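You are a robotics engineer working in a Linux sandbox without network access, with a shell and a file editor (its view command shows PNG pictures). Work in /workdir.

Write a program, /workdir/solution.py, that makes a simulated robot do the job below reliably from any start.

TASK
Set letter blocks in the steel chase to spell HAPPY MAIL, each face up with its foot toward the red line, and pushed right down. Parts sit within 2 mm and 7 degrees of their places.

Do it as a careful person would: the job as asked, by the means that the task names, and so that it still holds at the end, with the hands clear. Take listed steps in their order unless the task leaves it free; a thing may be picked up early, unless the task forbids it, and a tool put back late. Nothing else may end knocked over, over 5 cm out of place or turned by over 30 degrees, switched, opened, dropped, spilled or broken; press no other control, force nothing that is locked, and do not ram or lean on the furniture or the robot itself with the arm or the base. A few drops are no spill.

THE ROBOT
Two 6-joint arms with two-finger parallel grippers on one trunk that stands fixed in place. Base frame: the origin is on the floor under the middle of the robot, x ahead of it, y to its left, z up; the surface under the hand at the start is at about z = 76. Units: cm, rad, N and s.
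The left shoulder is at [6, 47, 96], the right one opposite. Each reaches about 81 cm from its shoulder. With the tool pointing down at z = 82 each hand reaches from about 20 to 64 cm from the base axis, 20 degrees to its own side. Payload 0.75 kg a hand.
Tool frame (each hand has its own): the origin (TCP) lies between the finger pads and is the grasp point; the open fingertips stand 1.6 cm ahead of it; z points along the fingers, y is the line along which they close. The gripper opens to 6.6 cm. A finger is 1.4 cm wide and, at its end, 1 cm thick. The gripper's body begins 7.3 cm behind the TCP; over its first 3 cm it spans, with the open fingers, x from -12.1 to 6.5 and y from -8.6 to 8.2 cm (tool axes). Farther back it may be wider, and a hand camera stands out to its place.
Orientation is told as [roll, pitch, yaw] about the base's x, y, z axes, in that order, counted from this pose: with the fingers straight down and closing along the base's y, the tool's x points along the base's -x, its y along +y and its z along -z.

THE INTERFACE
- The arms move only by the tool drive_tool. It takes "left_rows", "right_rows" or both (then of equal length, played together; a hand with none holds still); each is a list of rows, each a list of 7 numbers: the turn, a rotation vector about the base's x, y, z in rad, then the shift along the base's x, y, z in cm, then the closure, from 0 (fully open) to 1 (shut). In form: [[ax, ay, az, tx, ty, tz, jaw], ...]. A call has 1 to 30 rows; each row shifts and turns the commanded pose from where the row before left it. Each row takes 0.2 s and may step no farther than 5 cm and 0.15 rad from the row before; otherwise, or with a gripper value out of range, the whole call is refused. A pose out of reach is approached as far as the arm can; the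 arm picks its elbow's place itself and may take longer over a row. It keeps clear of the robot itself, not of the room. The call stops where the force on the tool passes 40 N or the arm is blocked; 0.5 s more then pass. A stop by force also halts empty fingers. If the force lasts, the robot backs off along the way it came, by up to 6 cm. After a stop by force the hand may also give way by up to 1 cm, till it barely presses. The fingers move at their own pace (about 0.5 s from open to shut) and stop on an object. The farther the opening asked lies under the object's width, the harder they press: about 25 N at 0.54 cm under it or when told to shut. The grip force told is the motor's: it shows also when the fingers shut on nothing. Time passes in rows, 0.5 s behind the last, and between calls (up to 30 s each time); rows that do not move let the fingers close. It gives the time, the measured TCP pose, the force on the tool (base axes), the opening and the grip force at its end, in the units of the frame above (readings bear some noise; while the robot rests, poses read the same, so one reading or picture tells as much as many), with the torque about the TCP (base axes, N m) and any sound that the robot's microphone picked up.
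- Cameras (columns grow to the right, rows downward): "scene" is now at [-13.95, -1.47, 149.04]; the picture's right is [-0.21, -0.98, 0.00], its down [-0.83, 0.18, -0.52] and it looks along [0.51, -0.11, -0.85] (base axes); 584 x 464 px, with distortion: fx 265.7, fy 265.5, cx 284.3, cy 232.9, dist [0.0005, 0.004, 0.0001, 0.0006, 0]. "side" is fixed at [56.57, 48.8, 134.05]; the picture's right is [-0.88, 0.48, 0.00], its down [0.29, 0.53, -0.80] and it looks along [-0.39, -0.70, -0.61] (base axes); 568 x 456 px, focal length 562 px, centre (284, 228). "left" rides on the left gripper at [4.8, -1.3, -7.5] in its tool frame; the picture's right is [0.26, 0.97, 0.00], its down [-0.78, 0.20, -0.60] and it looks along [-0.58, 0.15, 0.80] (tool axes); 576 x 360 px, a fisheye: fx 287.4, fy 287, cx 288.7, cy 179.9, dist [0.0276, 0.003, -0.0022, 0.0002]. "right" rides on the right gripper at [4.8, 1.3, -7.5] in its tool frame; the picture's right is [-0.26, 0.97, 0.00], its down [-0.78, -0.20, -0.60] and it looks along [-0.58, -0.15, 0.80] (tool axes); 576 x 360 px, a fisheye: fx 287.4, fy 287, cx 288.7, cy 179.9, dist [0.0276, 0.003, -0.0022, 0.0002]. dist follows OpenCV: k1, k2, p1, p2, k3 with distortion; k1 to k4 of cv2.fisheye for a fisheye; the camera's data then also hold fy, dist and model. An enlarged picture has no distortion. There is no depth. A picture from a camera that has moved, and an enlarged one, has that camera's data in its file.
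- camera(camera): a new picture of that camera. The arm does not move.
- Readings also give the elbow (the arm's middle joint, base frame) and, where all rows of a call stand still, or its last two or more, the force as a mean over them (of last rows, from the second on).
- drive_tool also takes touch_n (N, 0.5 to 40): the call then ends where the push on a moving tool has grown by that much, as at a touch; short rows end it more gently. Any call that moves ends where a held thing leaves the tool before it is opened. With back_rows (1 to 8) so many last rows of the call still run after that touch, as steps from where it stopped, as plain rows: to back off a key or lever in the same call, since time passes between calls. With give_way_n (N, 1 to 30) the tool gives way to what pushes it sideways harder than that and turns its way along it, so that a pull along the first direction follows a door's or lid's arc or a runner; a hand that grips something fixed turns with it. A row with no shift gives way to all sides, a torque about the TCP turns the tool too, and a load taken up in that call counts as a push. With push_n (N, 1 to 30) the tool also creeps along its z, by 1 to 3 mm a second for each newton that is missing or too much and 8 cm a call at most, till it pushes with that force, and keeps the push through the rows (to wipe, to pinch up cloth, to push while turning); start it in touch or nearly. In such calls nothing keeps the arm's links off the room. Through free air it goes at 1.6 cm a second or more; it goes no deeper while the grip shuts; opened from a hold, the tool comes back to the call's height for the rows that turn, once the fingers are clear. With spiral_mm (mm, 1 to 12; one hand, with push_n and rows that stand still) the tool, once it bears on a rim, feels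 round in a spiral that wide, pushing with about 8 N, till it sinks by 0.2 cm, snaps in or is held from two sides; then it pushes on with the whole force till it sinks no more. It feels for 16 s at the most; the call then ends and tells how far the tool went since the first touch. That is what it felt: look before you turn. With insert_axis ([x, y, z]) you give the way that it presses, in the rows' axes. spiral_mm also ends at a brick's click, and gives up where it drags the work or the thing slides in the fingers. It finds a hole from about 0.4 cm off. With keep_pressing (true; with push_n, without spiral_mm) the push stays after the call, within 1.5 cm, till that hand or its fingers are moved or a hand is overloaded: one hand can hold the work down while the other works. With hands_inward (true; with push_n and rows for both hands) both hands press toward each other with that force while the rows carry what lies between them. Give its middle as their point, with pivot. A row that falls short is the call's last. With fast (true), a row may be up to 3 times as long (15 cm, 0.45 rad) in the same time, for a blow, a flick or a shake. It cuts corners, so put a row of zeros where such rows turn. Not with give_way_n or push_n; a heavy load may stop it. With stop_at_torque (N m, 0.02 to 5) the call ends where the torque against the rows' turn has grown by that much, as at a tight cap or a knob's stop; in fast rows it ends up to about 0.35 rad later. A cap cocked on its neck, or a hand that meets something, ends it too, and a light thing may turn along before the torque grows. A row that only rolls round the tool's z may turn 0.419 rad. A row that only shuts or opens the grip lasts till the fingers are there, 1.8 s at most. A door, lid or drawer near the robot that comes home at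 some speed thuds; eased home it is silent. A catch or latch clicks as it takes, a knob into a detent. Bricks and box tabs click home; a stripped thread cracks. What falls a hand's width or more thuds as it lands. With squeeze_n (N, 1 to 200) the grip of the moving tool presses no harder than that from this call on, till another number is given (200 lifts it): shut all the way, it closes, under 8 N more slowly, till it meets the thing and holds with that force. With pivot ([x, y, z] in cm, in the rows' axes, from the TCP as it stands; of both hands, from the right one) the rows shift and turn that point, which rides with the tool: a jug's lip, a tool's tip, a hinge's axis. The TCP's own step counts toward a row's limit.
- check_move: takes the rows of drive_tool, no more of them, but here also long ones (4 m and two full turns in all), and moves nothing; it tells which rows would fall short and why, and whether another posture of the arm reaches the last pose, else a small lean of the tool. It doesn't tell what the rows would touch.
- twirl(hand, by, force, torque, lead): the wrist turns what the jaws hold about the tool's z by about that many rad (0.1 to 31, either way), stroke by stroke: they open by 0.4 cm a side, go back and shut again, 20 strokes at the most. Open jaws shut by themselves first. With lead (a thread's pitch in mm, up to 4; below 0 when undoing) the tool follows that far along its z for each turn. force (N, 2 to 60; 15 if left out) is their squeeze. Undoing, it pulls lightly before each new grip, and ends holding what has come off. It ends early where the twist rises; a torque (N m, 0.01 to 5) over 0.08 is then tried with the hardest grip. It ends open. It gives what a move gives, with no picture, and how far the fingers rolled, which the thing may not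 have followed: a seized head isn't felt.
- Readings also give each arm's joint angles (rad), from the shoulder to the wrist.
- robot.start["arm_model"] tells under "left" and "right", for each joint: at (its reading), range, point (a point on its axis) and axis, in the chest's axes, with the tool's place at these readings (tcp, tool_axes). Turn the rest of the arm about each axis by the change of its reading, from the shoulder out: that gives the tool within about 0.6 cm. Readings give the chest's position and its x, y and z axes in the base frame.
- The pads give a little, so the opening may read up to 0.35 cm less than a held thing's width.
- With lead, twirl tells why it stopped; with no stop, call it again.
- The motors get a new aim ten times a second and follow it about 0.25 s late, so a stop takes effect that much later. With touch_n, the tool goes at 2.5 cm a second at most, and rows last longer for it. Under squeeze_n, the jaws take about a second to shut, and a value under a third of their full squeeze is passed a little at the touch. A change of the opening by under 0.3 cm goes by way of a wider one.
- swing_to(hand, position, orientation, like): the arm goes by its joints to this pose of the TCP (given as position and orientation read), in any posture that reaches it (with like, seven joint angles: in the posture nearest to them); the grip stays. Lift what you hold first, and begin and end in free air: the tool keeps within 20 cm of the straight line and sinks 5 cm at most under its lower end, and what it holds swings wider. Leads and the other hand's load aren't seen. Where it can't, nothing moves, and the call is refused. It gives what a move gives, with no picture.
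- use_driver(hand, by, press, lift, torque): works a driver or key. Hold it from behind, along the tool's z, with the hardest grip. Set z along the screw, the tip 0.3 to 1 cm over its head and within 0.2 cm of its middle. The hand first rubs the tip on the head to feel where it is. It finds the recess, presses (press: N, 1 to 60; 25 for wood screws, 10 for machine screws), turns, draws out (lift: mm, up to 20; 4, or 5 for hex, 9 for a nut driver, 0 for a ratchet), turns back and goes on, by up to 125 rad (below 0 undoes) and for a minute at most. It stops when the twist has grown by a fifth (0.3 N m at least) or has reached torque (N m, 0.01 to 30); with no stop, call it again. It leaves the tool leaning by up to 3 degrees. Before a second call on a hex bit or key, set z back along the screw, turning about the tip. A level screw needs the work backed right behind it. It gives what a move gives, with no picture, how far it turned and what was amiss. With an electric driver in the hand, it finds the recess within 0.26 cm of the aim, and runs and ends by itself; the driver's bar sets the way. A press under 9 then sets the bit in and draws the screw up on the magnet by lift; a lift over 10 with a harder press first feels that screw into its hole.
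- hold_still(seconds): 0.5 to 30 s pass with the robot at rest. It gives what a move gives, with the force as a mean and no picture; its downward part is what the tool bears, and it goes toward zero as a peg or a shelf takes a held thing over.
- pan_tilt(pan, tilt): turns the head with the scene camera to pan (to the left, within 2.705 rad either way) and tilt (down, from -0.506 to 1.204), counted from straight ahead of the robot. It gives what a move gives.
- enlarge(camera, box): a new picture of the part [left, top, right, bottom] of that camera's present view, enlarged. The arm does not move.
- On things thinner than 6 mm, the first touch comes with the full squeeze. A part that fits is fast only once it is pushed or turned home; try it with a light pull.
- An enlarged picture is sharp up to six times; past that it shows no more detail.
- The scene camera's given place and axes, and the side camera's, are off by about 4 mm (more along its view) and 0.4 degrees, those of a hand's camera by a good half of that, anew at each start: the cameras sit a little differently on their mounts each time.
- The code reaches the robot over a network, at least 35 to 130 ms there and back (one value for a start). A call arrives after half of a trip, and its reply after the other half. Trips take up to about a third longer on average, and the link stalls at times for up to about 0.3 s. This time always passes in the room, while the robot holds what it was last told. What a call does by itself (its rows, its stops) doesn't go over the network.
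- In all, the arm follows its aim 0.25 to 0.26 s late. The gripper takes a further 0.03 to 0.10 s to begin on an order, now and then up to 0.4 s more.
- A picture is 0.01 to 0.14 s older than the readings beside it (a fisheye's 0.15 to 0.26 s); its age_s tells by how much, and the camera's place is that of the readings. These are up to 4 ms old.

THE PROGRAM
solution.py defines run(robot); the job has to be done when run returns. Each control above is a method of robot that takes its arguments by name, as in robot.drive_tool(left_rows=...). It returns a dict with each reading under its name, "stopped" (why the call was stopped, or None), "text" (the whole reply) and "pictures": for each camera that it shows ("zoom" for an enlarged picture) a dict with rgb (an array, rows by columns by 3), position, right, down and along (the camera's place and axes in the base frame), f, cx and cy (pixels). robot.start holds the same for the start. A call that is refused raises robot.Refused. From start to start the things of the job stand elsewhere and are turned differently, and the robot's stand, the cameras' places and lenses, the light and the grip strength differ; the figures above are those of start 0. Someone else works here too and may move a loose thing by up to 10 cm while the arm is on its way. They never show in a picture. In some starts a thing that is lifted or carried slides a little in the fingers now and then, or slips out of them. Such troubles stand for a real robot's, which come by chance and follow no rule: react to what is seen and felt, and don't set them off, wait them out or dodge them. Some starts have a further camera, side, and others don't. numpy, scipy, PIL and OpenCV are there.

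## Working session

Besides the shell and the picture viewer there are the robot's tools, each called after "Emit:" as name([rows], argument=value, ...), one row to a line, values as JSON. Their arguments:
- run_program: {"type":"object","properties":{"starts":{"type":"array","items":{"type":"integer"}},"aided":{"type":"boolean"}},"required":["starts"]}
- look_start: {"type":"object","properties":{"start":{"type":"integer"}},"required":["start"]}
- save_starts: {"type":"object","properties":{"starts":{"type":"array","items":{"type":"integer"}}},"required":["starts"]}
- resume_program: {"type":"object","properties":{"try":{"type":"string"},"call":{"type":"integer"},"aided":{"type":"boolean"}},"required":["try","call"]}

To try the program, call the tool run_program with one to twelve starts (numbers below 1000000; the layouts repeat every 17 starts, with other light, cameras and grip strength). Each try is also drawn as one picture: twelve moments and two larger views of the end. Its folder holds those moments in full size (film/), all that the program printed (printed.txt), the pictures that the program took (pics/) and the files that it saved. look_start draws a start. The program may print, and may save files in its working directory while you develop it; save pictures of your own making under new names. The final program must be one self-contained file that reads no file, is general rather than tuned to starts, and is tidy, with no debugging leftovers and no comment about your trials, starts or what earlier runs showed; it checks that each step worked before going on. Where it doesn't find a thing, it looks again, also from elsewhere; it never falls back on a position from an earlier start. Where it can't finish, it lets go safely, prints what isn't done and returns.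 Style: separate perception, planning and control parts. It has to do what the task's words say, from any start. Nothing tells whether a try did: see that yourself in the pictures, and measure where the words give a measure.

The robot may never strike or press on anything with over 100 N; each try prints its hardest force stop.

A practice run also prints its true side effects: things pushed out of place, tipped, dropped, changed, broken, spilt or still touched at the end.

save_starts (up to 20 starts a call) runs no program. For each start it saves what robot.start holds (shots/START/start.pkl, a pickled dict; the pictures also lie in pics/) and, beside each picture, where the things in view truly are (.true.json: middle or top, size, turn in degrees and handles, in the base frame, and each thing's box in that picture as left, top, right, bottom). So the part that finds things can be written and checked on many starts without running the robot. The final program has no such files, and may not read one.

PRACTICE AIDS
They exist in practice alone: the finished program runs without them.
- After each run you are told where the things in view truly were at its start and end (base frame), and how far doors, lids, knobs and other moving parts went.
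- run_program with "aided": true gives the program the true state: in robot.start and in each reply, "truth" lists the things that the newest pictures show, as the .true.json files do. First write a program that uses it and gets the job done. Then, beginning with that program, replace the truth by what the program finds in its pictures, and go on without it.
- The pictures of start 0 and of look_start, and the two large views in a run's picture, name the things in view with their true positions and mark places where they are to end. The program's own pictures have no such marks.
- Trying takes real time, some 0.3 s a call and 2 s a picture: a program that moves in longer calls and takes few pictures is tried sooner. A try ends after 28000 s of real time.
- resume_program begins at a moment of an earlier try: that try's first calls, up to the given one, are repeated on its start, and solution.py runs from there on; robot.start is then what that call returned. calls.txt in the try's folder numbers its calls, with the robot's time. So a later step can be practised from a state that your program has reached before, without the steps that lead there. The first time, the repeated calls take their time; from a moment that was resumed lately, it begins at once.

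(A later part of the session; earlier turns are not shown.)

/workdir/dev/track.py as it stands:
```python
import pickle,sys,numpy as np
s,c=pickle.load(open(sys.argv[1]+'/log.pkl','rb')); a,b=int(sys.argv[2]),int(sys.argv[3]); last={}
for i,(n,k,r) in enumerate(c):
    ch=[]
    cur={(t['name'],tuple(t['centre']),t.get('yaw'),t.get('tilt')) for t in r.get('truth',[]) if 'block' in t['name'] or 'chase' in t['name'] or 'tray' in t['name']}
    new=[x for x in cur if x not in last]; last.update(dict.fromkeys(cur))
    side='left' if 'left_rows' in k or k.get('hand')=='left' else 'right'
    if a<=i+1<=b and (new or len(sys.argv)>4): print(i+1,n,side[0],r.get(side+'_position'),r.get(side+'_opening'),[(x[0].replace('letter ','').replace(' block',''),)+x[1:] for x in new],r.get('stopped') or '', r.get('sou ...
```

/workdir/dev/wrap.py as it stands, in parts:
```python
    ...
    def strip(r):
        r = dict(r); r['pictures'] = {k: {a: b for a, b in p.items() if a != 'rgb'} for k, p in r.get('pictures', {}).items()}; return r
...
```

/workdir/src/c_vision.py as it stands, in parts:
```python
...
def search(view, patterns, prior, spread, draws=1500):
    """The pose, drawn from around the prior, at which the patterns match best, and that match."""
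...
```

```bash
cd /workdir; grep "hold change" runs/014_*/diag.txt | sed 's/runs.014_start//; s/.diag.txt//' | python3 -c "
import sys,re,numpy as np
for l in sys.stdin:
    v=np.array(re.search(r'change \[(.*)\]',l)[1].split(),float)
    if abs(v[:3]).max()>2.4 or abs(v[3:]).max()>3: print(l.strip())
"; sed -n '/^\[50\] TRANSFER/,/^\[70\]/p' runs/014_start105/diag.txt | cut -c1-160; python3 dev/track.py runs/014_start105 50 69 | cut -c1-250 | head; sed -n '/^\[171\] TRANSFER/,/^\[245\]/p' runs/014_start103/diag.txt | grep "HELD\|CONTACT\|TRANS" | cut -c1-160
```

```text
105:[143]   hold change [ 0.07 -0.33  1.17  1.34  3.14  0.82]
105:[272]   hold change [ 0.32 -0.04 -3.   -0.14  1.82  0.06]
105:[345]   hold change [ 0.72 -0.11  1.42 -0.91 -3.76  0.47]
105:[517]   hold change [ 0.25 -0.06 -2.86 -0.15  1.99 -0.09]
108:[211]   hold change [ 2.09 -0.07  2.01 -0.34  3.79 -0.35]
108:[355]   hold change [-0.09  0.05 -0.36  0.01  4.49  0.76]
111:[224]   hold change [ 0.09  0.26  0.48 -0.05  3.36  0.35]
111:[279]   hold change [ 0.39 -0.21  0.92 -0.31 -3.37  0.72]
[50] TRANSFER A left Grip(quarter=2, lean=np.float64(0.0), depth=1.05, opening=3.0) 1 0.1 [49.12 11.92 78.73]
[52]     go l [49.07 12.27 83.23] off mm [ 0.76  0.86 -0.7 ] deg [ 0.46  0.02 -0.18] 
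[53]     go l [49.07 12.27 82.52] off mm [-0.23  0.39 -0.89] deg [0.19 0.02 0.14] 
[54]   opening 3.0 3.02
[55]    fit A match 0.96 sup 0.90 d [-0.71  2.83 -0.45  0.57 -0.2   0.51] sd [3.04 2.65 1.44 1.37 1.25 2.34]
[55]   block moved [-0.41  1.03 -0.01  0.    0.    0.49]
[56]     go l [49.16 12.32 82.52] off mm [ 0.23 -0.08 -0.84] deg [ 0.02 -0.02 -0.06] 
[57]    fit A match 0.97 sup 0.95 d [ 0.19  0.01 -0.12  0.31  0.    0.1 ] sd [2.01 1.95 0.92 1.31 1.23 2.34]
[57]   block moved [ 0.12 -0.01 -0.01  0.    0.    0.1 ]
[58]     go l [49.17 12.31 80.92] off mm [-1.95  0.99 -2.93] deg [ 0.39  0.53 -0.12] 
[59]     go l [49.17 12.31 80.74] off mm [-0.31 -0.54 -0.08] deg [-0.06 -0.01  0.04] 
[59]   settled [-0.31 -0.54 -1.83]
[60]     go l [49.17 12.31 79.42] off mm [ 2.4  -0.58  7.89] deg [-0.29 -0.15 -0.15] CONTACT
[60] LET GO the fingers did not get down beside A
[61]   opening 3.0 3.04
[62]     go l [49.41 12.23 83.23] off mm [-0.21  0.04 -1.61] deg [0.18 0.18 0.01] 
[62] PRINT Looking again: the fingers did not get down beside A
[62] survey...
[63]     go l [49.38 12.24 94.  ] off mm [0.28 0.35 0.6 ] deg [ 0.12 -0.16 -0.04] 
[69] SURVEY chase [34.3  -4.08 77.43] placed {0: 'H'} loose IMOTAALYPEPSR
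[69] TRANSFER A left Grip(quarter=3, lean=np.float64(0.0), depth=1.05, opening=3.0) None 3.6 [49.12 11.88 78.73]
[71]     go l [48.77 11.83 83.23] off mm [ 0.76  1.15 -1.01] deg [ 0.1   0.   -0.22] 
[72]     go l [48.77 11.83 82.52] off mm [ 0.47  0.51 -0.31] deg [-0.01 -0.15  0.26] 
[73]   opening 3.0 3.0
[74]    fit A match 0.98 sup 0.98 d [-0.47  2.18 -0.26  0.33 -0.11  0.5 ] sd [2.41 2.34 1.29 1.31 1.24 2.34]
[74]   block moved [-0.21  0.89 -0.01  0.    0.    0.48]
[75]     go l [48.86 11.86 80.92] off mm [-0.23  0.57  0.03] deg [ 0.   -0.19  0.05] 
[75]   settled [-0.23  0.57  0.03]
[76]     go l [48.86 11.86 79.42] off mm [ 1.11 -0.39  0.91] deg [-0.11 -0.22 -0.03] CONTACT
[77]     go l [48.86 11.86 79.39] off mm [-0.   -0.08  0.58] deg [-0.02  0.11  0.12] 
[77]   settled [-0.   -0.08  1.33]
[78]   opening 0 1.89
[79]     go l [48.83 11.86 83.53] off mm [ 0.18  0.29 -0.8 ] deg [ 0.08  0.06 -0.01] 
[80]     go l [32.07  4.5  83.53] off mm [ 0.12  0.06 -0.98] deg [0.07 0.01 0.08] 
[81]     go l [32.07  4.5  82.47] off mm [-0.35  1.05 -0.74] deg [ 0.14 -0.12 -0.11] 
[82]    fit A match 0.96 sup 0.91 d [ 0.18 -0.64  0.41  0.59 -0.    0.08] sd [0.62 2.09 2.   5.73 1.43 1.43]
[82]   hold change [ 0.18 -0.64  0.41  0.59 -0.    0.08]
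[82]    fit Chase match 0.85 sup 0.78 d [ 0.   -1.98  0.42 -1.07 -0.28 -0.01] sd [1.96 1.62 1.87 1.54 0.65 0.46]
[82]   HELD A foot mm [ -0.99 -22.89  19.17] tilt 1.0 depth 0.97
[83]     go l [32.14  4.51 81.19] off mm [-0.45  0.15  0.11] deg [0.13 0.   0.01] 
[83]   settled [-0.45  0.15  0.61]
[84]    fit A match 0.96 sup 0.91 d [ 0.   -0.01 -0.01  0.1   0.06 -0.01] sd [0.62 2.09 2.   5.73 1.43 1.43]
[84]   hold change [ 0.   -0.01 -0.01  0.1   0.06 -0.01]
[84]    fit Chase match 0.85 sup 0.78 d [ 0.18 -0.28 -0.32 -1.13 -0.04 -0.01] sd [0.48 0.58 1.2  1.52 0.57 0.22]
[84]   HELD A foot mm [ -0.39 -24.66   7.58] tilt 0.3 depth 0.97
[85]     go l [32.14  4.51 81.05] off mm [-0.03 -0.21 -0.21] deg [ 0. -0.  0.] 
[85]   settled [-0.03 -0.21  0.89]
[86]     go l [32.14  4.51 80.14] off mm [ 0.6  -0.9   2.72] deg [-0.04 -0.19  0.02] CONTACT
[87]     go l [32.14  4.51 79.84] off mm [ 0.91 -1.3   5.61] deg [-0.27 -0.2   0.02] CONTACT
[88]     go l [32.23  4.38 80.4 ] off mm [ 0.2  -0.1   0.29] deg [-0.06 -0.    0.06] CONTACT
[89]   opening 3.0 2.97
[90]     go l [32.26  4.37 82.93] off mm [ 0.19  0.   -1.45] deg [ 0.32  0.12 -0.13] 
[91]    fit A match 0.98 sup 0.90 d [ 1.3   1.57 -0.27  0.69 -0.13  0.07] sd [1.11 1.11 3.1  3.12 3.1  2.88]
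[91]   block moved [ 1.04  1.26 -0.26  0.61 -0.11  0.07]
[91] TRANSFER A left Grip(quarter=2, lean=np.float64(0.0), depth=1.05, opening=3.0) 1 0.0 [32.45  4.5  79.76]
[92]     go l [32.24  4.4  83.23] off mm [ 0.08 -0.01 -0.89] deg [-0.    0.01 -0.01] 
[94]     go l [32.45  4.85 83.55] off mm [-0.49  1.36  0.87] deg [ 0.1  -0.05 -0.16] 
[95]   opening 3.0 2.97
[96]    fit A match 0.96 sup 0.97 d [ 1.1   0.54  0.05  0.47 -0.12 -0.05] sd [2.   1.97 1.34 1.26 1.22 2.33]
[96]   block moved [ 0.61  0.29  0.    0.    0.   -0.05]
[97]     go l [32.48  4.78 81.95] off mm [-0.05 -0.77  1.54] deg [-0.18 -0.13  0.04] 
[97]   settled [-0.05 -0.77  1.54]
[98]     go l [32.48  4.78 80.45] off mm [-0.98  0.06  1.21] deg [-0.01  0.04 -0.04] CONTACT
[99]     go l [32.48  4.78 80.43] off mm [-0.37 -0.23  0.85] deg [-0.05 -0.12  0.01] 
[100]     go l [32.48  4.78 80.43] off mm [-0.05 -0.82  0.22] deg [-0.22 -0.13  0.01] 
[100]   settled [-0.05 -0.82  0.97]
[101]   opening 0 1.89
[102]     go l [32.48  4.7  83.53] off mm [0.11 0.6  0.12] deg [0.14 0.12 0.02] 
[103]     go l [34.89  4.76 83.53] off mm [-2.08  0.95  0.63] deg [-0.12 -0.04 -0.1 ] 
[104]     go l [34.89  4.76 82.43] off mm [-1.52  0.26  1.38] deg [ 0.17  0.03 -0.08] 
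[105]    fit A match 0.96 sup 0.78 d [ 0.32 -0.2  -0.11 -0.04 -0.13  0.27] sd [2.09 0.62 2.   1.43 5.73 1.43]
[105]   hold change [ 0.32 -0.2  -0.11 -0.04 -0.13  0.27]
[105]    fit Chase match 0.80 sup 0.82 d [-0.14 -1.54 -0.32  0.4   0.17 -0.24] sd [1.05 1.22 1.24 1.51 0.61 0.4 ]
[105]   HELD A foot mm [ 0.14 -0.58 21.29] tilt 0.0 depth 0.96
[106]     go l [34.91  4.79 81.19] off mm [-0.93  0.92  0.49] deg [0.08 0.02 0.05] 
[106]   settled [-0.93  0.92  0.99]
[107]    fit A match 0.97 sup 0.84 d [-0.03 -0.01 -0.05 -0.02 -0.06  0.05] sd [2.09 0.62 2.   1.43 5.73 1.43]
[107]   hold change [-0.03 -0.01 -0.05 -0.02 -0.06  0.05]
[107]    fit Chase match 0.80 sup 0.82 d [ 0.01 -0.33  0.14  0.59 -0.07  0.03] sd [0.47 0.58 1.07 1.51 0.56 0.22]
[107]   HELD A foot mm [-0.96 -0.63  7.87] tilt 0.2 depth 0.96
[108]     go l [34.91  4.79 81.06] off mm [-0.25  0.81 -0.88] deg [ 0.1   0.12 -0.06] 
[109]     go l [34.91  4.79 80.97] off mm [-1.8  -0.15 -1.2 ] deg [ 0.07 -0.12 -0.05] 
[110]     go l [34.91  4.79 80.85] off mm [-0.82  0.34  0.1 ] deg [-0.    0.    0.11] 
[111]     go l [34.91  4.79 80.86] off mm [-0.72  0.34 -0.1 ] deg [-0.  0.  0.] 
[112]     go l [34.91  4.79 80.85] off mm [-0.62  0.34 -0.1 ] deg [-0.  0.  0.] 
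[113]     go l [34.91  4.79 80.84] off mm [-0.42  0.24  0.  ] deg [-0.  0. -0.] 
[113]   settled [-0.42  0.24 -1.08]
[114]     go l [34.91  4.79 79.9 ] off mm [-0.45  0.6   0.32] deg [-0.15 -0.18 -0.  ] CONTACT
[115]    fit A match 0.96 sup 0.86 d [ 0.03  0.02  0.06 -0.27  0.23  0.11] sd [2.09 0.62 2.   1.43 5.73 1.43]
[115]   hold change [ 0.03  0.02  0.06 -0.27  0.23  0.11]
[115]    fit Chase match 0.77 sup 0.79 d [ 0.13 -0.26  0.46  0.59 -0.16 -0.05] sd [0.46 0.57 1.04 1.5  0.54 0.21]
[115]   HELD A foot mm [-0.71 -0.36 -5.32] tilt 0.2 depth 0.96
[116]     go l [34.91  4.8  79.14] off mm [0.19 0.29 3.57] deg [-0.02 -0.12  0.04] CONTACT
[117]    fit A match 0.96 sup 0.86 d [ 0.09  0.    0.15  0.38 -0.13 -0.22] sd [2.09 0.62 2.   1.43 5.73 1.43]
[117]   hold change [ 0.09  0.    0.15  0.38 -0.13 -0.22]
[117]    fit Chase match 0.82 sup 0.77 d [-0.11  0.27  0.19  0.86 -0.05  0.01] sd [0.3  0.4  0.96 1.49 0.52 0.17]
[117]   HELD A foot mm [-0.03  0.15 -9.4 ] tilt 0.5 depth 0.98
[118]     go l [34.9   4.81 79.48] off mm [0.09 0.1  0.3 ] deg [-0.  0. -0.] CONTACT
[119]   opening 3.0 2.99
[120]     go l [34.91  4.83 82.02] off mm [ 0.15 -0.04  0.49] deg [-0.12 -0.14  0.04] 
[121]    fit A match 0.98 sup 0.88 d [-0.13  0.42  0.54 -0.63 -1.79  0.13] sd [1.16 1.16 3.12 3.11 3.1  2.88]
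[121]   block moved [-0.1   0.31  0.5  -0.55 -1.54  0.13]
[121] TRANSFER P left Grip(quarter=2, lean=np.float64(0.24434609527920614), depth=1.05, opening=3.0) 2 0.8 [43.8   1.52 78.73]
[122]     go l [34.91  4.82 83.23] off mm [ 0.13 -0.13  1.64] deg [-0.06 -0.1  -0.04] 
[124]     go l [43.06  1.55 83.23] off mm [-0.79  1.71 -1.78] deg [0.18 0.17 0.24] 
[125]     go l [43.06  1.55 82.51] off mm [-0.43 -1.62  1.49] deg [-0.18 -0.37 -0.13] 
[126]   opening 3.0 2.99
[127]    fit P match 0.98 sup 0.97 d [ 1.81 -0.59 -0.02  0.29 -0.27 -0.9 ] sd [1.93 2.03 1.34 1.22 1.24 2.33]
[127]   block moved [ 1.09 -0.34 -0.    0.    0.   -0.86]
[128]     go l [43.17  1.52 80.91] off mm [-2.46  1.93 -3.53] deg [0.48 0.31 0.13] 
[129]     go l [43.17  1.52 80.73] off mm [-1.36  0.68 -2.25] deg [ 0.04  0.13 -0.18] 
[130]     go l [43.17  1.52 80.73] off mm [-0.67  0.97 -2.35] deg [-0.  0. -0.] 
[131]     go l [43.17  1.52 80.73] off mm [-0.56  0.86 -2.45] deg [-0.  0. -0.] 
[132]     go l [43.17  1.52 80.73] off mm [-0.56  0.87 -2.55] deg [ 0. -0.  0.] 
[133]     go l [43.17  1.52 80.73] off mm [-1.    0.6  -0.51] deg [0.11 0.3  0.25] 
[133]   settled [-1.    0.6  -2.26]
[134]     go l [43.17  1.52 79.41] off mm [-2.52  1.61 -5.53] deg [0.4  0.27 0.38] CONTACT
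[135]     go l [43.17  1.52 79.23] off mm [-1.18  1.   -1.04] deg [0.15 0.31 0.19] 
[136]     go l [43.17  1.52 79.23] off mm [-0.31  0.9  -0.74] deg [ 0.33 -0.01  0.06] 
[136]   settled [-0.31  0.9  -1.49]
[137]   opening 0 1.88
[138]     go l [43.04  1.67 83.53] off mm [-0.31 -0.34 -0.19] deg [-0.15  0.08  0.01] 
[141]     go l [34.89  2.92 83.53] off mm [-0.77 -0.12 -0.17] deg [-0.05  0.01  0.08] 
[142]     go l [34.89  2.92 82.27] off mm [ 0.07  1.16 -1.41] deg [ 0.11  0.13 -0.02] 
[143]    fit P match 0.98 sup 0.97 d [ 0.07 -0.33  1.17  1.34  3.14  0.82] sd [2.09 0.62 2.   1.43 5.73 1.43]
[143]   hold change [ 0.07 -0.33  1.17  1.34  3.14  0.82]
[143]    fit Chase match 0.81 sup 0.78 d [-0.4  -1.26 -1.22 -1.82  0.98 -0.22] sd [1.26 1.34 1.53 1.5  0.61 0.42]
[143]   HELD P foot mm [-1.76  0.96 20.04] tilt 3.1 depth 1.12
[144]     go l [34.94  2.95 80.85] off mm [-0.66  0.5  -1.49] deg [ 0.33  0.12 -0.11] 
[144]   settled [-0.66  0.5  -0.99]
[145]    fit P match 0.98 sup 0.95 d [ 0.02  0.01  0.11 -0.03  0.02 -0.04] sd [2.09 0.62 2.   1.43 5.73 1.43]
[145]   hold change [ 0.02  0.01  0.11 -0.03  0.02 -0.04]
[145]    fit Chase match 0.81 sup 0.75 d [ 0.12 -0.33 -0.35 -1.48  0.65 -0.02] sd [0.59 0.64 0.99 1.49 0.56 0.24]
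[145]   HELD P foot mm [-0.81 -0.54  5.85] tilt 0.2 depth 1.13
[146]     go l [34.94  2.95 80.68] off mm [-0.19 -0.48  0.03] deg [0.11 0.17 0.05] 
[147]     go l [34.94  2.95 80.68] off mm [-0.31  0.2  -0.27] deg [ 0.1   0.12 -0.15] 
[147]   settled [-0.31  0.2   0.64]
[148]     go l [34.94  2.95 79.54] off mm [-0.67  0.17 -0.47] deg [ 0.32 -0.18  0.07] CONTACT
[149]    fit P match 0.98 sup 0.93 d [-0.    0.   -0.13 -1.35  0.87  0.37] sd [2.09 0.62 2.   1.43 5.73 1.43]
[149]   hold change [-0.    0.   -0.13 -1.35  0.87  0.37]
[149]    fit Chase match 0.77 sup 0.74 d [ 0.01 -0.2  -0.12 -0.94  0.35  0.  ] sd [0.44 0.5  0.89 1.49 0.54 0.21]
[149]   HELD P foot mm [-0.68 -0.98 -6.27] tilt 1.6 depth 1.12
[150]     go l [34.94  2.95 78.79] off mm [-0.4   0.17  3.17] deg [-0.05  0.37  0.42] CONTACT
[151]    fit P match 0.98 sup 0.95 d [ 0.05  0.05  0.15 -0.93  0.51  0.17] sd [2.09 0.62 2.   1.43 5.73 1.43]
[151]   hold change [ 0.05  0.05  0.15 -0.93  0.51  0.17]
[151]    fit Chase match 0.73 sup 0.79 d [ 0.02  0.04 -0.16 -0.72 -0.05  0.05] sd [0.35 0.41 0.84 1.48 0.53 0.18]
[151]   HELD P foot mm [-0.32 -0.85 -9.44] tilt 1.3 depth 1.14
[152]     go l [34.9   2.97 79.13] off mm [-0.    0.12  0.38] deg [ 0.13 -0.05  0.07] CONTACT
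[153]   opening 3.0 3.01
[154]     go l [34.85  2.95 81.7 ] off mm [ 0.39 -0.64  0.28] deg [ 0.05 -0.02 -0.12] 
[155]    fit P match 0.98 sup 0.95 d [-0.23  0.01 -0.69 -0.3   2.47  0.07] sd [1.16 1.16 3.12 3.11 3.1  2.88]
[155]   block moved [-0.16  0.01 -0.63 -0.25  2.11  0.07]
[155] TRANSFER P right Grip(quarter=2, lean=np.float64(0.0), depth=1.05, opening=3.0) 3 0.0 [ 48.28 -14.92  78.73]
[156]     go l [34.87  2.88 94.  ] off mm [-0.18 -0.74  1.11] deg [ 0.13 -0.12 -0.01] 
[158]     go r [ 48.   -14.71  83.23] off mm [ 0.61 -0.44  0.06] deg [-0.06  0.25  0.05] 
[159]     go r [ 48.   -14.71  82.52] off mm [ 0.2  -1.07 -0.06] deg [-0.23 -0.07 -0.06] 
[160]   opening 3.0 2.99
[161]    fit P match 0.97 sup 0.97 d [ 1.25  0.02 -0.84  1.39 -0.   -1.98] sd [2.25 2.39 1.31 1.23 1.25 2.33]
[161]   block moved [ 0.53 -0.02 -0.02  0.    0.   -1.91]
[162]     go r [ 48.05 -14.74  80.92] off mm [ 0.07 -1.13 -0.95] deg [ 0.07  0.25 -0.08] 
[163]     go r [ 48.05 -14.74  80.82] off mm [ 0.47 -0.73  0.01] deg [-0.09  0.07 -0.  ] 
[163]   settled [ 0.47 -0.73 -0.94]
[164]     go r [ 48.05 -14.74  79.42] off mm [ 0.14 -0.78 -0.26] deg [-0.18 -0.06  0.04] CONTACT
[164]   settled [ 0.14 -0.78  0.74]
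[165]   opening 0 1.88
[166]     go r [ 48.04 -14.82  83.53] off mm [ 0.13 -0.23  0.05] deg [-0.02  0.15 -0.02] 
[167]     go r [34.89 -0.1  83.53] off mm [-0.17  0.33  0.4 ] deg [ 0.05 -0.12  0.05] 
[168]     go r [34.89 -0.1  82.4 ] off mm [ 0.68 -0.79  0.36] deg [0.05 0.13 0.17] 
[169]    fit P match 0.97 sup 0.85 d [ 0.03 -0.09  0.42 -0.04 -0.08 -0.41] sd [2.09 0.62 2.   1.43 5.73 1.43]
[169]   hold change [ 0.03 -0.09  0.42 -0.04 -0.08 -0.41]
[169]    fit Chase match 0.86 sup 0.92 d [-0.49 -0.13  1.49  0.09 -0.29 -0.03] sd [1.46 1.51 1.26 1.52 0.62 0.42]
[169]   HELD P foot mm [ 1.58  0.68 19.13] tilt 0.1 depth 1.05
[170]     go r [34.9 -0.1 81.1] off mm [-0.08  0.04  0.43] deg [ 0.08 -0.04 -0.02] 
[170]   settled [-0.08  0.04  0.93]
[171]    fit P match 0.97 sup 0.88 d [ 0.02 -0.01  0.04  0.01  0.01  0.15] sd [2.09 0.62 2.   1.43 5.73 1.43]
[171]   hold change [ 0.02 -0.01  0.04  0.01  0.01  0.15]
[171]    fit Chase match 0.82 sup 0.91 d [-0.44 -0.2   0.32  0.22 -0.1   0.01] sd [0.43 0.46 0.71 1.51 0.56 0.21]
[171]   HELD P foot mm [0.34 0.13 7.83] tilt 0.1 depth 1.05
[172]     go r [34.9  -0.09 80.96] off mm [ 1.03  1.29 -0.18] deg [ 0.11 -0.12 -0.  ] 
[173]     go r [34.9  -0.09 80.94] off mm [ 0.13 -0.22  0.12] deg [-0.12 -0.    0.  ] 
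[173]   settled [ 0.13 -0.22  1.04]
[174]     go r [34.9  -0.09 79.8 ] off mm [-0.39 -0.37  0.24] deg [ 0.12 -0.09  0.12] CONTACT
[175]    fit P match 0.98 sup 0.92 d [-0.09  0.04 -0.32  0.59  1.49 -0.23] sd [2.09 0.62 2.   1.43 5.73 1.43]
[175]   hold change [-0.09  0.04 -0.32  0.59  1.49 -0.23]
[175]    fit Chase match 0.70 sup 0.89 d [ 0.1  -0.16  0.13  0.15 -0.18 -0.01] sd [0.45 0.47 0.69 1.5  0.54 0.2 ]
[175]   HELD P foot mm [-0.54  0.07 -5.5 ] tilt 1.8 depth 1.02
[176]     go r [34.9  -0.09 79.07] off mm [0.37 0.85 3.61] deg [ 0.21 -0.31 -0.1 ] CONTACT
[177]    fit P match 0.97 sup 0.92 d [-0.22  0.04 -0.38  0.54 -0.34 -0.2 ] sd [2.09 0.62 2.   1.43 5.73 1.43]
< truncated lines 197-613 >
...0.09 -0.01  0.17 -0.04  0.42  0.07] sd [2.09 0.62 2.   1.43 5.73 1.43]
[425]   hold change [ 0.09 -0.01  0.17 -0.04  0.42  0.07]
[425]    fit Chase match 0.20 sup 1.00 d [-0.18 -0.13  0.83 -0.66  0.27  0.11] sd [0.46 0.61 1.18 1.48 0.54 0.21]
[425] LET GO the chase is not where it was
[426]     go r [ 34.95 -14.64  83.73] off mm [ 0.75  0.64 -1.09] deg [-0.12 -0.12 -0.11] 
[427]     go r [32.04 -0.29 83.73] off mm [ 0.04  0.13 -1.65] deg [ 0.03  0.08 -0.11] 
[428]     go r [32.04 -0.29 81.14] off mm [-0.88 -0.13 -0.83] deg [-0.26  0.25 -0.11] 
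[428]   settled [-0.88 -0.13 -0.83]
[429]     go r [32.04 -0.29 79.84] off mm [-0.28  0.56  2.84] deg [ 0.08 -0.04 -0.11] CONTACT
[430]     go r [32.04 -0.29 79.54] off mm [0.12 1.16 5.92] deg [ 0.26 -0.16 -0.11] CONTACT
[431]     go r [32.06 -0.18 80.13] off mm [0.21 0.2  0.29] deg [-0.   -0.12  0.  ] CONTACT
[432]   opening 3.0 2.98
[433]     go r [32.07 -0.15 83.23] off mm [ 0.12  0.26 -1.07] deg [-0.06  0.06  0.  ] 
[433] PRINT Looking again: the chase is not where it was
[433] survey...
[434]     go r [32.08 -0.12 94.  ] off mm [ 0.52 -0.55  0.09] deg [ 0.    0.01 -0.04] 
[440] SURVEY chase [34.3  -4.   77.43] placed {1: 'A', 8: 'I', 7: 'A', 4: 'Y', 0: 'H', 6: 'M', 3: 'P', 2: 'P'} loose OTLSER
[440] TRANSFER L right Grip(quarter=2, lean=np.float64(0.0), depth=1.05, opening=3.0) 9 0.0 [32.4  -0.24 79.76]
[442]     go r [32.05 -0.24 83.55] off mm [-0.31  0.04 -0.13] deg [-0.25  0.09  0.27] 
[443]   opening 3.0 2.98
[444]    fit L match 0.96 sup 1.00 d [ 0.43  0.22  0.07 -0.03  0.2  -0.25] sd [2.22 2.2  1.23 1.2  1.21 2.33]
[444]   block moved [ 0.2   0.1   0.    0.    0.   -0.24]
[445]     go r [32.07 -0.22 81.95] off mm [ 0.38 -0.23  0.41] deg [-0.14  0.09  0.03] 
[445]   settled [ 0.38 -0.23  0.41]
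[446]     go r [32.07 -0.22 80.45] off mm [-0.42 -0.07 -0.09] deg [-0.2  -0.09 -0.03] CONTACT
[446]   settled [-0.42 -0.07  0.91]
[447]   opening 0 1.91
[448]     go r [32.01 -0.25 83.53] off mm [ 0.33 -0.14  0.6 ] deg [ 0.06 -0.11  0.  ] 
[449]     go r [ 34.89 -14.61  83.53] off mm [-0.1  -0.3  -0.56] deg [ 0.1   0.   -0.13] 
[450]     go r [ 34.89 -14.61  82.37] off mm [-0.6  -0.52  0.23] deg [ 0.11 -0.05  0.15] 
[451]    fit L match 0.96 sup 0.98 d [-0.03 -0.06  0.27  0.02  0.26 -0.01] sd [2.09 0.62 2.   1.43 5.73 1.43]
[451]   hold change [-0.03 -0.06  0.27  0.02  0.26 -0.01]
[451]    fit Chase match 0.45 sup 0.82 d [ 0.32 -0.66  0.53 -0.32  0.1   0.04] sd [1.46 1.64 1.57 1.48 0.59 0.38]
[451]   HELD L foot mm [ 0.09 -0.02 20.26] tilt 0.4 depth 1.05
[452]     go r [ 34.9  -14.61  81.09] off mm [ 0.12 -0.11  0.13] deg [-0.17 -0.01  0.05] 
[452]   settled [ 0.12 -0.11  0.63]
[453]    fit L match 0.96 sup 0.97 d [-0.01  0.   -0.   -0.01 -0.05  0.09] sd [2.09 0.62 2.   1.43 5.73 1.43]
[453]   hold change [-0.01  0.   -0.   -0.01 -0.05  0.09]
[453]    fit Chase match 0.36 sup 0.94 d [-0.1   0.22  0.5  -0.36  0.13 -0.03] sd [0.46 0.62 1.2  1.48 0.55 0.22]
[453]   HELD L foot mm [ 0.3  -0.06  7.5 ] tilt 0.3 depth 1.05
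[454]     go r [ 34.9  -14.61  80.95] off mm [-0.68 -0.48 -0.11] deg [-0.11  0.12  0.06] 
[455]     go r [ 34.9  -14.61  80.94] off mm [0.43 0.82 0.39] deg [-0.   -0.12 -0.06] 
[456]     go r [ 34.9  -14.61  80.95] off mm [0.81 0.03 0.48] deg [0.12 0.   0.06] 
[457]     go r [ 34.9  -14.61  80.95] off mm [ 0.02  0.42 -0.12] deg [-0. -0. -0.] 
[457]   settled [0.02 0.42 0.98]
[458]     go r [ 34.9  -14.61  79.79] off mm [0.89 0.54 2.97] deg [-0.03  0.09 -0.06] CONTACT
[459]    fit L match 0.96 sup 0.97 d [ 0.11 -0.03  0.2   0.07  0.41 -0.1 ] sd [2.09 0.62 2.   1.43 5.73 1.43]
[459]   hold change [ 0.11 -0.03  0.2   0.07  0.41 -0.1 ]
[459]    fit Chase match 0.21 sup 1.00 d [-0.07 -0.01  0.48 -0.53  0.19  0.09] sd [0.41 0.55 1.15 1.48 0.53 0.2 ]
[459] LET GO the chase is not where it was
[460]     go r [ 34.98 -14.56  83.73] off mm [0.25 0.04 0.03] deg [-0.12 -0.11  0.  ] 
[461]     go r [32.01 -0.22 83.73] off mm [-1.04  0.31  0.22] deg [-0.15  0.15 -0.04] 
[462]     go r [32.01 -0.22 81.33] off mm [-0.36  0.66  0.25] deg [-0.03 -0.08  0.13] 
[462]   settled [-0.36  0.66  0.25]
[463]     go r [32.01 -0.22 80.03] off mm [-0.27  0.75  3.14] deg [ 0.09 -0.02  0.13] CONTACT
[464]     go r [31.99 -0.14 80.34] off mm [0.21 0.1  0.19] deg [-0.   -0.12 -0.11] CONTACT
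[465]   opening 3.0 3.0
[466]     go r [31.95 -0.16 83.23] off mm [0.33 0.36 0.2 ] deg [-0.  0.  0.] 
[466] PRINT Looking again: the chase is not where it was
[466] survey...
[467]     go r [31.98 -0.13 94.  ] off mm [ 0.61 -0.48 -0.62] deg [-0.    0.   -0.11] 
[473] SURVEY chase [34.3  -4.   77.43] placed {1: 'A', 8: 'I', 7: 'A', 4: 'Y', 0: 'H', 6: 'M', 3: 'P', 2: 'P'} loose OLTSER
[473] TRANSFER L right Grip(quarter=2, lean=np.float64(0.0), depth=1.05, opening=3.0) 9 0.0 [32.36 -0.16 79.76]
[475]     go r [32.01 -0.16 83.55] off mm [-0.42  0.5  -1.08] deg [-0.26  0.1   0.06] 
[476]   opening 3.0 3.0
[477]    fit L match 0.96 sup 1.00 d [ 0.68  0.14  0.12  0.08  0.18 -0.36] sd [2.24 2.21 1.23 1.2  1.21 2.33]
[477]   block moved [ 0.31  0.06  0.    0.    0.   -0.35]
[478]     go r [32.04 -0.15 81.95] off mm [-0.12 -0.09 -0.25] deg [-0.1   0.01  0.02] 
[478]   settled [-0.12 -0.09 -0.25]
[479]     go r [32.04 -0.15 80.45] off mm [-0.03 -0.32 -0.45] deg [-0.04 -0.1  -0.03] CONTACT
[479]   settled [-0.03 -0.32  0.55]
[480]   opening 0 1.87
[481]     go r [32.02 -0.2  83.53] off mm [ 0.22 -0.54 -0.26] deg [0.12 0.   0.  ] 
[482]     go r [ 34.89 -14.65  83.53] off mm [0.05 0.24 0.18] deg [-0.18  0.06  0.33] 
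[483]     go r [ 34.89 -14.65  82.34] off mm [0.25 0.82 1.3 ] deg [ 0.1  -0.24 -0.13] 
[484]    fit L match 0.96 sup 0.97 d [-0.26 -0.04  0.28 -0.08  0.32  0.11] sd [2.09 0.62 2.   1.43 5.73 1.43]
[484]   hold change [-0.26 -0.04  0.28 -0.08  0.32  0.11]
[484]    fit Chase match 0.47 sup 0.84 d [ 0.08 -0.5   0.52 -0.45  0.09  0.01] sd [1.47 1.64 1.56 1.48 0.59 0.38]
[484]   HELD L foot mm [-1.22  0.77 21.4 ] tilt 0.4 depth 1.09
[485]     go r [ 34.89 -14.68  81.05] off mm [-0.32  0.58  0.84] deg [ 0.16 -0.33  0.25] 
[485]   settled [-0.32  0.58  1.34]
[486]    fit L match 0.96 sup 0.97 d [ 0.    0.    0.02 -0.03 -0.05  0.1 ] sd [2.09 0.62 2.   1.43 5.73 1.43]
[486]   hold change [ 0.    0.    0.02 -0.03 -0.05  0.1 ]
[486]    fit Chase match 0.36 sup 0.91 d [ 0.06  0.02  0.44 -0.51  0.16 -0.02] sd [0.46 0.62 1.2  1.48 0.55 0.22]
[486]   HELD L foot mm [-0.7  -0.17  8.3 ] tilt 0.3 depth 1.10
[487]     go r [ 34.89 -14.68  80.91] off mm [-0.66  0.27  0.32] deg [-0.05  0.12  0.12] 
[488]     go r [ 34.89 -14.68  80.91] off mm [0.45 0.86 0.61] deg [-0.06 -0.12 -0.12] 
[489]     go r [ 34.89 -14.68  80.91] off mm [0.35 0.46 0.11] deg [ 0.  0. -0.] 
[490]     go r [ 34.89 -14.68  80.91] off mm [0.35 0.46 0.31] deg [-0.  0.  0.] 
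[490]   settled [0.35 0.46 1.41]
[491]     go r [ 34.89 -14.68  79.75] off mm [-0.28 -0.23  0.52] deg [ 0.06 -0.09  0.13] CONTACT
[492]    fit L match 0.95 sup 0.97 d [ 0.03 -0.01  0.02  0.29  0.54 -0.13] sd [2.09 0.62 2.   1.43 5.73 1.43]
[492]   hold change [ 0.03 -0.01  0.02  0.29  0.54 -0.13]
[492]    fit Chase match 0.20 sup 1.00 d [-0.03 -0.27  0.94 -0.65  0.25  0.11] sd [0.46 0.6  1.18 1.48 0.54 0.21]
[492] LET GO the chase is not where it was
[493]     go r [ 34.86 -14.7   83.73] off mm [-0.07 -0.35 -0.61] deg [-0.17  0.18  0.06] 
[494]     go r [32.06 -0.15 83.73] off mm [-0.15 -0.89 -1.22] deg [ 0.07  0.05 -0.38] 
[495]     go r [32.06 -0.15 81.3 ] off mm [-0.46 -0.54 -0.45] deg [ 0.13 -0.18 -0.15] 
[495]   settled [-0.46 -0.54 -0.45]
[496]     go r [32.06 -0.15 80.  ] off mm [0.92 1.76 5.01] deg [ 0.48 -0.23 -0.03] CONTACT
[497]     go r [32.15  0.03 80.5 ] off mm [0.31 0.2  0.08] deg [ 0.11 -0.17  0.  ] CONTACT
[498]   opening 3.0 2.97
[499]     go r [32.2   0.03 83.23] off mm [ 0.22 -0.45 -0.78] deg [0. 0. 0.] 
[499] PRINT Looking again: the chase is not where it was
[499] survey...
[500]     go r [32.22 -0.02 94.  ] off mm [ 0.4  -0.61  0.  ] deg [ 0.11 -0.11  0.  ] 
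[506] SURVEY chase [34.3  -4.   77.43] placed {1: 'A', 8: 'I', 7: 'A', 3: 'P', 4: 'Y', 0: 'H', 6: 'M', 2: 'P'} loose OTLSER
[506] TRANSFER L right Grip(quarter=2, lean=np.float64(0.0), depth=1.05, opening=3.0) 9 0.0 [32.44  0.04 79.76]
[508]     go r [32.09  0.04 83.55] off mm [-0.47 -0.79 -1.59] deg [-0.26  0.36  0.07] 
[509]   opening 3.0 2.97
[510]    fit L match 0.97 sup 1.00 d [ 0.94  0.2   0.35  0.03  0.13 -0.34] sd [2.24 2.21 1.22 1.2  1.21 2.33]
[510]   block moved [ 0.43  0.09  0.01  0.    0.   -0.34]
[511]     go r [32.13  0.05 81.95] off mm [-0.52 -0.59 -1.42] deg [-0.21  0.06  0.01] 
[511]   settled [-0.52 -0.59 -1.42]
[512]     go r [32.13  0.05 80.45] off mm [-0.33 -0.12 -1.22] deg [-0.21  0.06  0.01] CONTACT
[512]   settled [-0.33 -0.12 -0.22]
[513]   opening 0 1.89
[514]     go r [32.14  0.02 83.53] off mm [ 0.23 -0.65 -0.72] deg [-0.   -0.11  0.  ] 
[515]     go r [ 34.89 -14.68  83.53] off mm [ 0.08  0.62 -1.2 ] deg [-0.01  0.1   0.1 ] 
[516]     go r [ 34.89 -14.68  82.28] off mm [-0.33  0.31  0.19] deg [ 0.28 -0.13  0.1 ] 
[517]    fit L match 0.96 sup 0.98 d [ 0.25 -0.06 -2.86 -0.15  1.99 -0.09] sd [2.09 0.62 2.   1.43 5.73 1.43]
[517]   hold change [ 0.25 -0.06 -2.86 -0.15  1.99 -0.09]
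[517]    fit Chase match 0.47 sup 0.89 d [ 0.01 -0.77  0.63 -0.48  0.15  0.05] sd [1.47 1.64 1.56 1.48 0.59 0.38]
[517]   HELD L foot mm [-0.86  0.3  17.3 ] tilt 2.2 depth 0.84
[518]     go r [ 34.89 -14.63  81.3 ] off mm [ 0.37 -0.05  0.14] deg [ 0.3  -0.07 -0.26] 
[518]   settled [ 0.37 -0.05  0.64]
[519]    fit L match 0.96 sup 0.97 d [-0.05  0.02 -0.08 -0.03 -0.09  0.19] sd [2.09 0.62 2.   1.43 5.73 1.43]
[519]   hold change [-0.05  0.02 -0.08 -0.03 -0.09  0.19]
[519]    fit Chase match 0.36 sup 0.90 d [ 0.03  0.18  0.43 -0.44  0.08 -0.06] sd [0.47 0.63 1.2  1.48 0.55 0.22]
[519]   HELD L foot mm [-0.16  0.29  7.39] tilt 0.2 depth 0.83
[520]     go r [ 34.89 -14.64  81.17] off mm [-0.34 -0.64 -1.11] deg [ 0.11 -0.12  0.  ] 
[521]     go r [ 34.89 -14.64  81.06] off mm [-0.34 -0.55 -0.5 ] deg [-0. -0.  0.] 
[522]     go r [ 34.89 -14.64  81.01] off mm [1.05 1.06 0.59] deg [ 0.12  0.   -0.  ] 
[523]     go r [ 34.89 -14.64  81.07] off mm [ 0.25  0.56 -0.71] deg [ 0.12 -0.06  0.11] 
[523]   settled [ 0.25  0.56 -0.63]
[524]     go r [ 34.89 -14.64  80.01] off mm [0.85 1.15 4.17] deg [ 0.53 -0.36  0.09] CONTACT
[525]    fit L match 0.96 sup 0.97 d [ 0.06 -0.02  0.12  0.07  0.27 -0.17] sd [2.09 0.62 2.   1.43 5.73 1.43]
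[525]   hold change [ 0.06 -0.02  0.12  0.07  0.27 -0.17]
[525]    fit Chase match 0.36 sup 0.94 d [-0.06  0.05  0.45 -0.64  0.11  0.04] sd [0.39 0.54 1.14 1.48 0.53 0.2 ]
[525]   HELD L foot mm [-1.42  0.93 -1.34] tilt 0.9 depth 0.84
[526]     go r [ 34.96 -14.52  81.75] off mm [-0.08 -0.78 -0.53] deg [-0.11  0.   -0.  ] 
[527]    fit L match 0.96 sup 0.94 d [-0.07  0.01 -0.15 -0.03 -0.31  0.12] sd [2.09 0.62 2.   1.43 5.73 1.43]
[527]   hold change [-0.07  0.01 -0.15 -0.03 -0.31  0.12]
[527]    fit Chase match 0.40 sup 0.88 d [ 0.2   0.04  0.04 -0.51 -0.02 -0.03] sd [0.44 0.59 1.14 1.48 0.53 0.2 ]
[527]   HELD L foot mm [-0.72  0.84 11.35] tilt 0.6 depth 0.82
[528]     go r [ 34.89 -14.64  81.31] off mm [-0.13 -0.09  0.12] deg [ 0.04  0.01 -0.03] 
[528]   settled [-0.13 -0.09  0.62]
[529]    fit L match 0.97 sup 0.97 d [ 0.01 -0.    0.02 -0.01  0.01  0.03] sd [2.09 0.62 2.   1.43 5.73 1.43]
[529]   hold change [ 0.01 -0.    0.02 -0.01  0.01  0.03]
[529]    fit Chase match 0.34 sup 0.94 d [-0.08 -0.17  0.08 -0.47  0.02 -0.04] sd [0.31 0.45 1.09 1.47 0.52 0.18]
[529] LET GO the chase is not where it was
[530]     go r [ 34.88 -14.65  83.73] off mm [ 0.83 -0.46 -0.14] deg [-0.   -0.11 -0.11] 
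[531]     go r [32.16  0.06 83.73] off mm [-0.05 -0.45 -1.21] deg [-0.09 -0.08 -0.07] 
[532]     go r [32.16  0.06 81.57] off mm [-0.07 -0.79 -1.14] deg [-0.2  -0.02 -0.07] 
[532]   settled [-0.07 -0.79 -1.14]
[533]     go r [32.16  0.06 80.27] off mm [0.71 0.21 3.14] deg [ 0.08 -0.08 -0.07] CONTACT
[534]     go r [32.23  0.08 80.59] off mm [-0.3  -0.3   0.31] deg [-0.06  0.12 -0.  ] CONTACT
[535]   opening 3.0 2.98
[536]     go r [32.24  0.05 83.23] off mm [-0.38 -0.45  0.17] deg [0.12 0.06 0.  ] 
[536] PRINT Looking again: the chase is not where it was
[537]     go r [32.2  0.  94. ] off mm [ 0.7  -0.22  0.29] deg [-0.   -0.06 -0.12] 
[538] PRINT Not set: L in place 10
51 drive_tool l [47.89, 10.88, 83.32] 6.61 [('l', (46.7, 10.8, 77.6), -79.0, 0)]  
60 drive_tool l [49.3, 11.66, 80.15] 3.03 [('l', (46.8, 10.8, 77.6), -79.0, 4)]  
61 drive_tool l [49.3, 11.64, 80.15] 3.04 [('l', (46.8, 10.8, 77.6), -79.0, 3)]  
62 drive_tool l [49.28, 11.66, 83.02] 3.0 [('l', (46.8, 10.7, 77.6), -78.0, 0)]  
[171] TRANSFER M right Grip(quarter=0, lean=np.float64(0.0), depth=1.05, opening=3.0) 6 0.0 [ 31.29 -22.21  78.33]
[178]     go r [ 31.64 -22.34  79.02] off mm [ 0.14 -0.36  0.98] deg [ 0.19 -0.18  0.13] CONTACT
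[185]   HELD M foot mm [ 0.86  0.29 18.83] tilt 0.5 depth 0.95
[189]   HELD M foot mm [-0.12  0.71  6.94] tilt 0.3 depth 0.95
[194]     go r [35.19 -8.67 79.9 ] off mm [0.88 0.58 3.66] deg [ 0.24 -0.54  0.08] CONTACT
[195]   HELD M foot mm [-0.84  0.78 -1.94] tilt 0.7 depth 0.95
[197]   HELD M foot mm [-0.31  0.9  12.09] tilt 0.8 depth 0.95
[199]   HELD M foot mm [0.01 0.89 9.05] tilt 0.4 depth 0.95
[202]     go r [35.19 -8.67 79.9 ] off mm [0.67 0.36 3.32] deg [ 0.12 -0.22 -0.09] CONTACT
[203]   HELD M foot mm [-0.71  0.62 -2.1 ] tilt 0.5 depth 0.96
[204]     go r [35.19 -8.67 79.14] off mm [ 0.64  0.93 10.17] deg [ 0.53 -0.43 -0.16] CONTACT
[205]   HELD M foot mm [-0.42  0.6  -2.39] tilt 0.4 depth 0.99
[207]   HELD M foot mm [-0.53  1.63 11.36] tilt 1.8 depth 0.80
[209]   HELD M foot mm [-0.03  0.79  8.25] tilt 0.2 depth 0.80
[211]     go r [35.2  -8.67 80.04] off mm [1.28 0.66 3.81] deg [ 0.43 -0.12  0.  ] CONTACT
[212]   HELD M foot mm [-1.03  0.96 -1.74] tilt 0.4 depth 0.80
[214]   HELD M foot mm [-1.09  1.28 12.07] tilt 0.6 depth 0.80
[217]   HELD M foot mm [ 0.57 -0.08  7.66] tilt 0.6 depth 0.80
[220]     go r [35.2  -8.67 80.04] off mm [0.73 0.76 3.45] deg [ 0.23 -0.18 -0.03] CONTACT
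[221]   HELD M foot mm [-0.93  0.81 -1.92] tilt 0.5 depth 0.81
[223]   HELD M foot mm [-0.64  0.93 11.67] tilt 0.6 depth 0.80
[225]   HELD M foot mm [0.13 0.14 7.33] tilt 0.1 depth 0.80
[230]     go r [35.2  -8.67 80.04] off mm [0.8  0.46 3.42] deg [ 0.25 -0.13  0.25] CONTACT
[231]   HELD M foot mm [-0.84  0.55 -2.03] tilt 0.7 depth 0.81
[233]   HELD M foot mm [ 0.1   0.23 11.78] tilt 0.5 depth 0.80
[235]   HELD M foot mm [0.67 0.19 8.03] tilt 0.2 depth 0.80
[238]     go r [35.2  -8.67 80.04] off mm [ 0.17 -0.41 -0.07] deg [-0.16  0.04 -0.01] CONTACT
[239]   HELD M foot mm [ 0.88  0.09 -6.1 ] tilt 1.1 depth 0.76
[240]     go r [35.2  -8.66 79.32] off mm [0.94 0.17 2.93] deg [-0.23  0.15 -0.11] CONTACT
[241]   HELD M foot mm [  0.22   0.27 -10.02] tilt 1.2 depth 0.76
[242]     go r [35.25 -8.64 79.61] off mm [-0.17 -0.   -0.08] deg [ 0.11 -0.01 -0.01] CONTACT
```

```bash
cd /workdir; grep -h "fit [A-Z] " runs/014_*/diag.txt | awk '{print int($5*20)/20, int($7*10)/10}' | sort | uniq -c | awk '{printf "%s/%s:%s ",$2,$3,$1}'; echo; grep -h "fit Fing" runs/014_*/diag.txt | cut -c1-75 | head -16; grep -h -B1 "block moved" runs/014_*/diag.txt | grep "3.1 " | grep -o "d \[.*\] sd" | tr -d 'ds[]' | python3 -c "
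import sys,numpy as np
a=np.loadtxt(sys.stdin); np.set_printoptions(precision=2,suppress=True); print(len(a),a.mean(0),a.std(0),abs(a).max(0))"; grep -h "is not where" -B2 runs/014_start108/diag.txt | cut -c1-140 | head -4
```

```text
0.15/0:1 0.85/0.8:2 0.85/0.9:4 0.9/0.6:1 0.9/0.7:10 0.9/0.8:33 0.9/0.9:7 0.9/1:7 0.95/0.7:3 0.95/0.8:123 0.95/0.9:276 0.95/1:182 
[7]    fit Finge match 0.96 sup 0.99 d [ 2.13 -1.32 -2.34  0.01 -0.   -0.01
[53]    fit Finge match 0.96 sup 1.00 d [ 0.44  0.78 -1.44  0.   -0.    0. 
[7]    fit Finge match 0.94 sup 0.98 d [ 4.6  -0.14 -3.22  0.01 -0.   -0.01
[68]    fit Finge match 0.96 sup 1.00 d [ 0.04 -0.15 -2.    0.   -0.    0. 
[7]    fit Finge match 0.95 sup 1.00 d [ 1.99 -2.3   1.44 -0.   -0.    0.  
[43]    fit Finge match 0.97 sup 0.98 d [ 0.36  0.4  -3.19  0.    0.   -0. 
[7]    fit Finge match 0.97 sup 0.99 d [ 1.04 -0.82  0.78 -0.   -0.    0.01
[48]    fit Finge match 0.95 sup 0.99 d [ 0.67  0.54  1.12  0.    0.   -0. 
[7]    fit Finge match 0.96 sup 0.98 d [-3.89 -0.53  3.22  0.   -0.   -0.01
[42]    fit Finge match 0.95 sup 0.96 d [ 1.04  0.17 -2.01  0.01 -0.   -0.0
[7]    fit Finge match 0.94 sup 0.96 d [ 2.    1.11 -6.19  0.01  0.   -0.01
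[45]    fit Finge match 0.96 sup 1.00 d [ 1.82  1.49  0.03  0.    0.   -0. 
[7]    fit Finge match 0.94 sup 1.00 d [ 2.48 -0.01  1.54  0.   -0.   -0.  
[7]    fit Finge match 0.96 sup 1.00 d [-2.39 -0.74  3.19 -0.    0.   -0.  
[43]    fit Finge match 0.95 sup 1.00 d [-0.54  1.34  3.06 -0.   -0.    0. 
68 [-0.32  0.2  -0.23 -0.1   0.06 -0.  ] [0.73 0.89 0.37 0.36 0.9  0.29] [2.55 3.9  1.29 1.32 2.47 1.38]
[219]   opening 3.0 3.01
[220]    fit A match 0.19 sup 0.00 d [-0.07 -0.06  0.01 -0.    0.   -0.  ] sd [1.92 1.89 1.23 1.21 1.21 2.33]
[220] LET GO A is not where it was
[221]   opening 3.0 3.01
```

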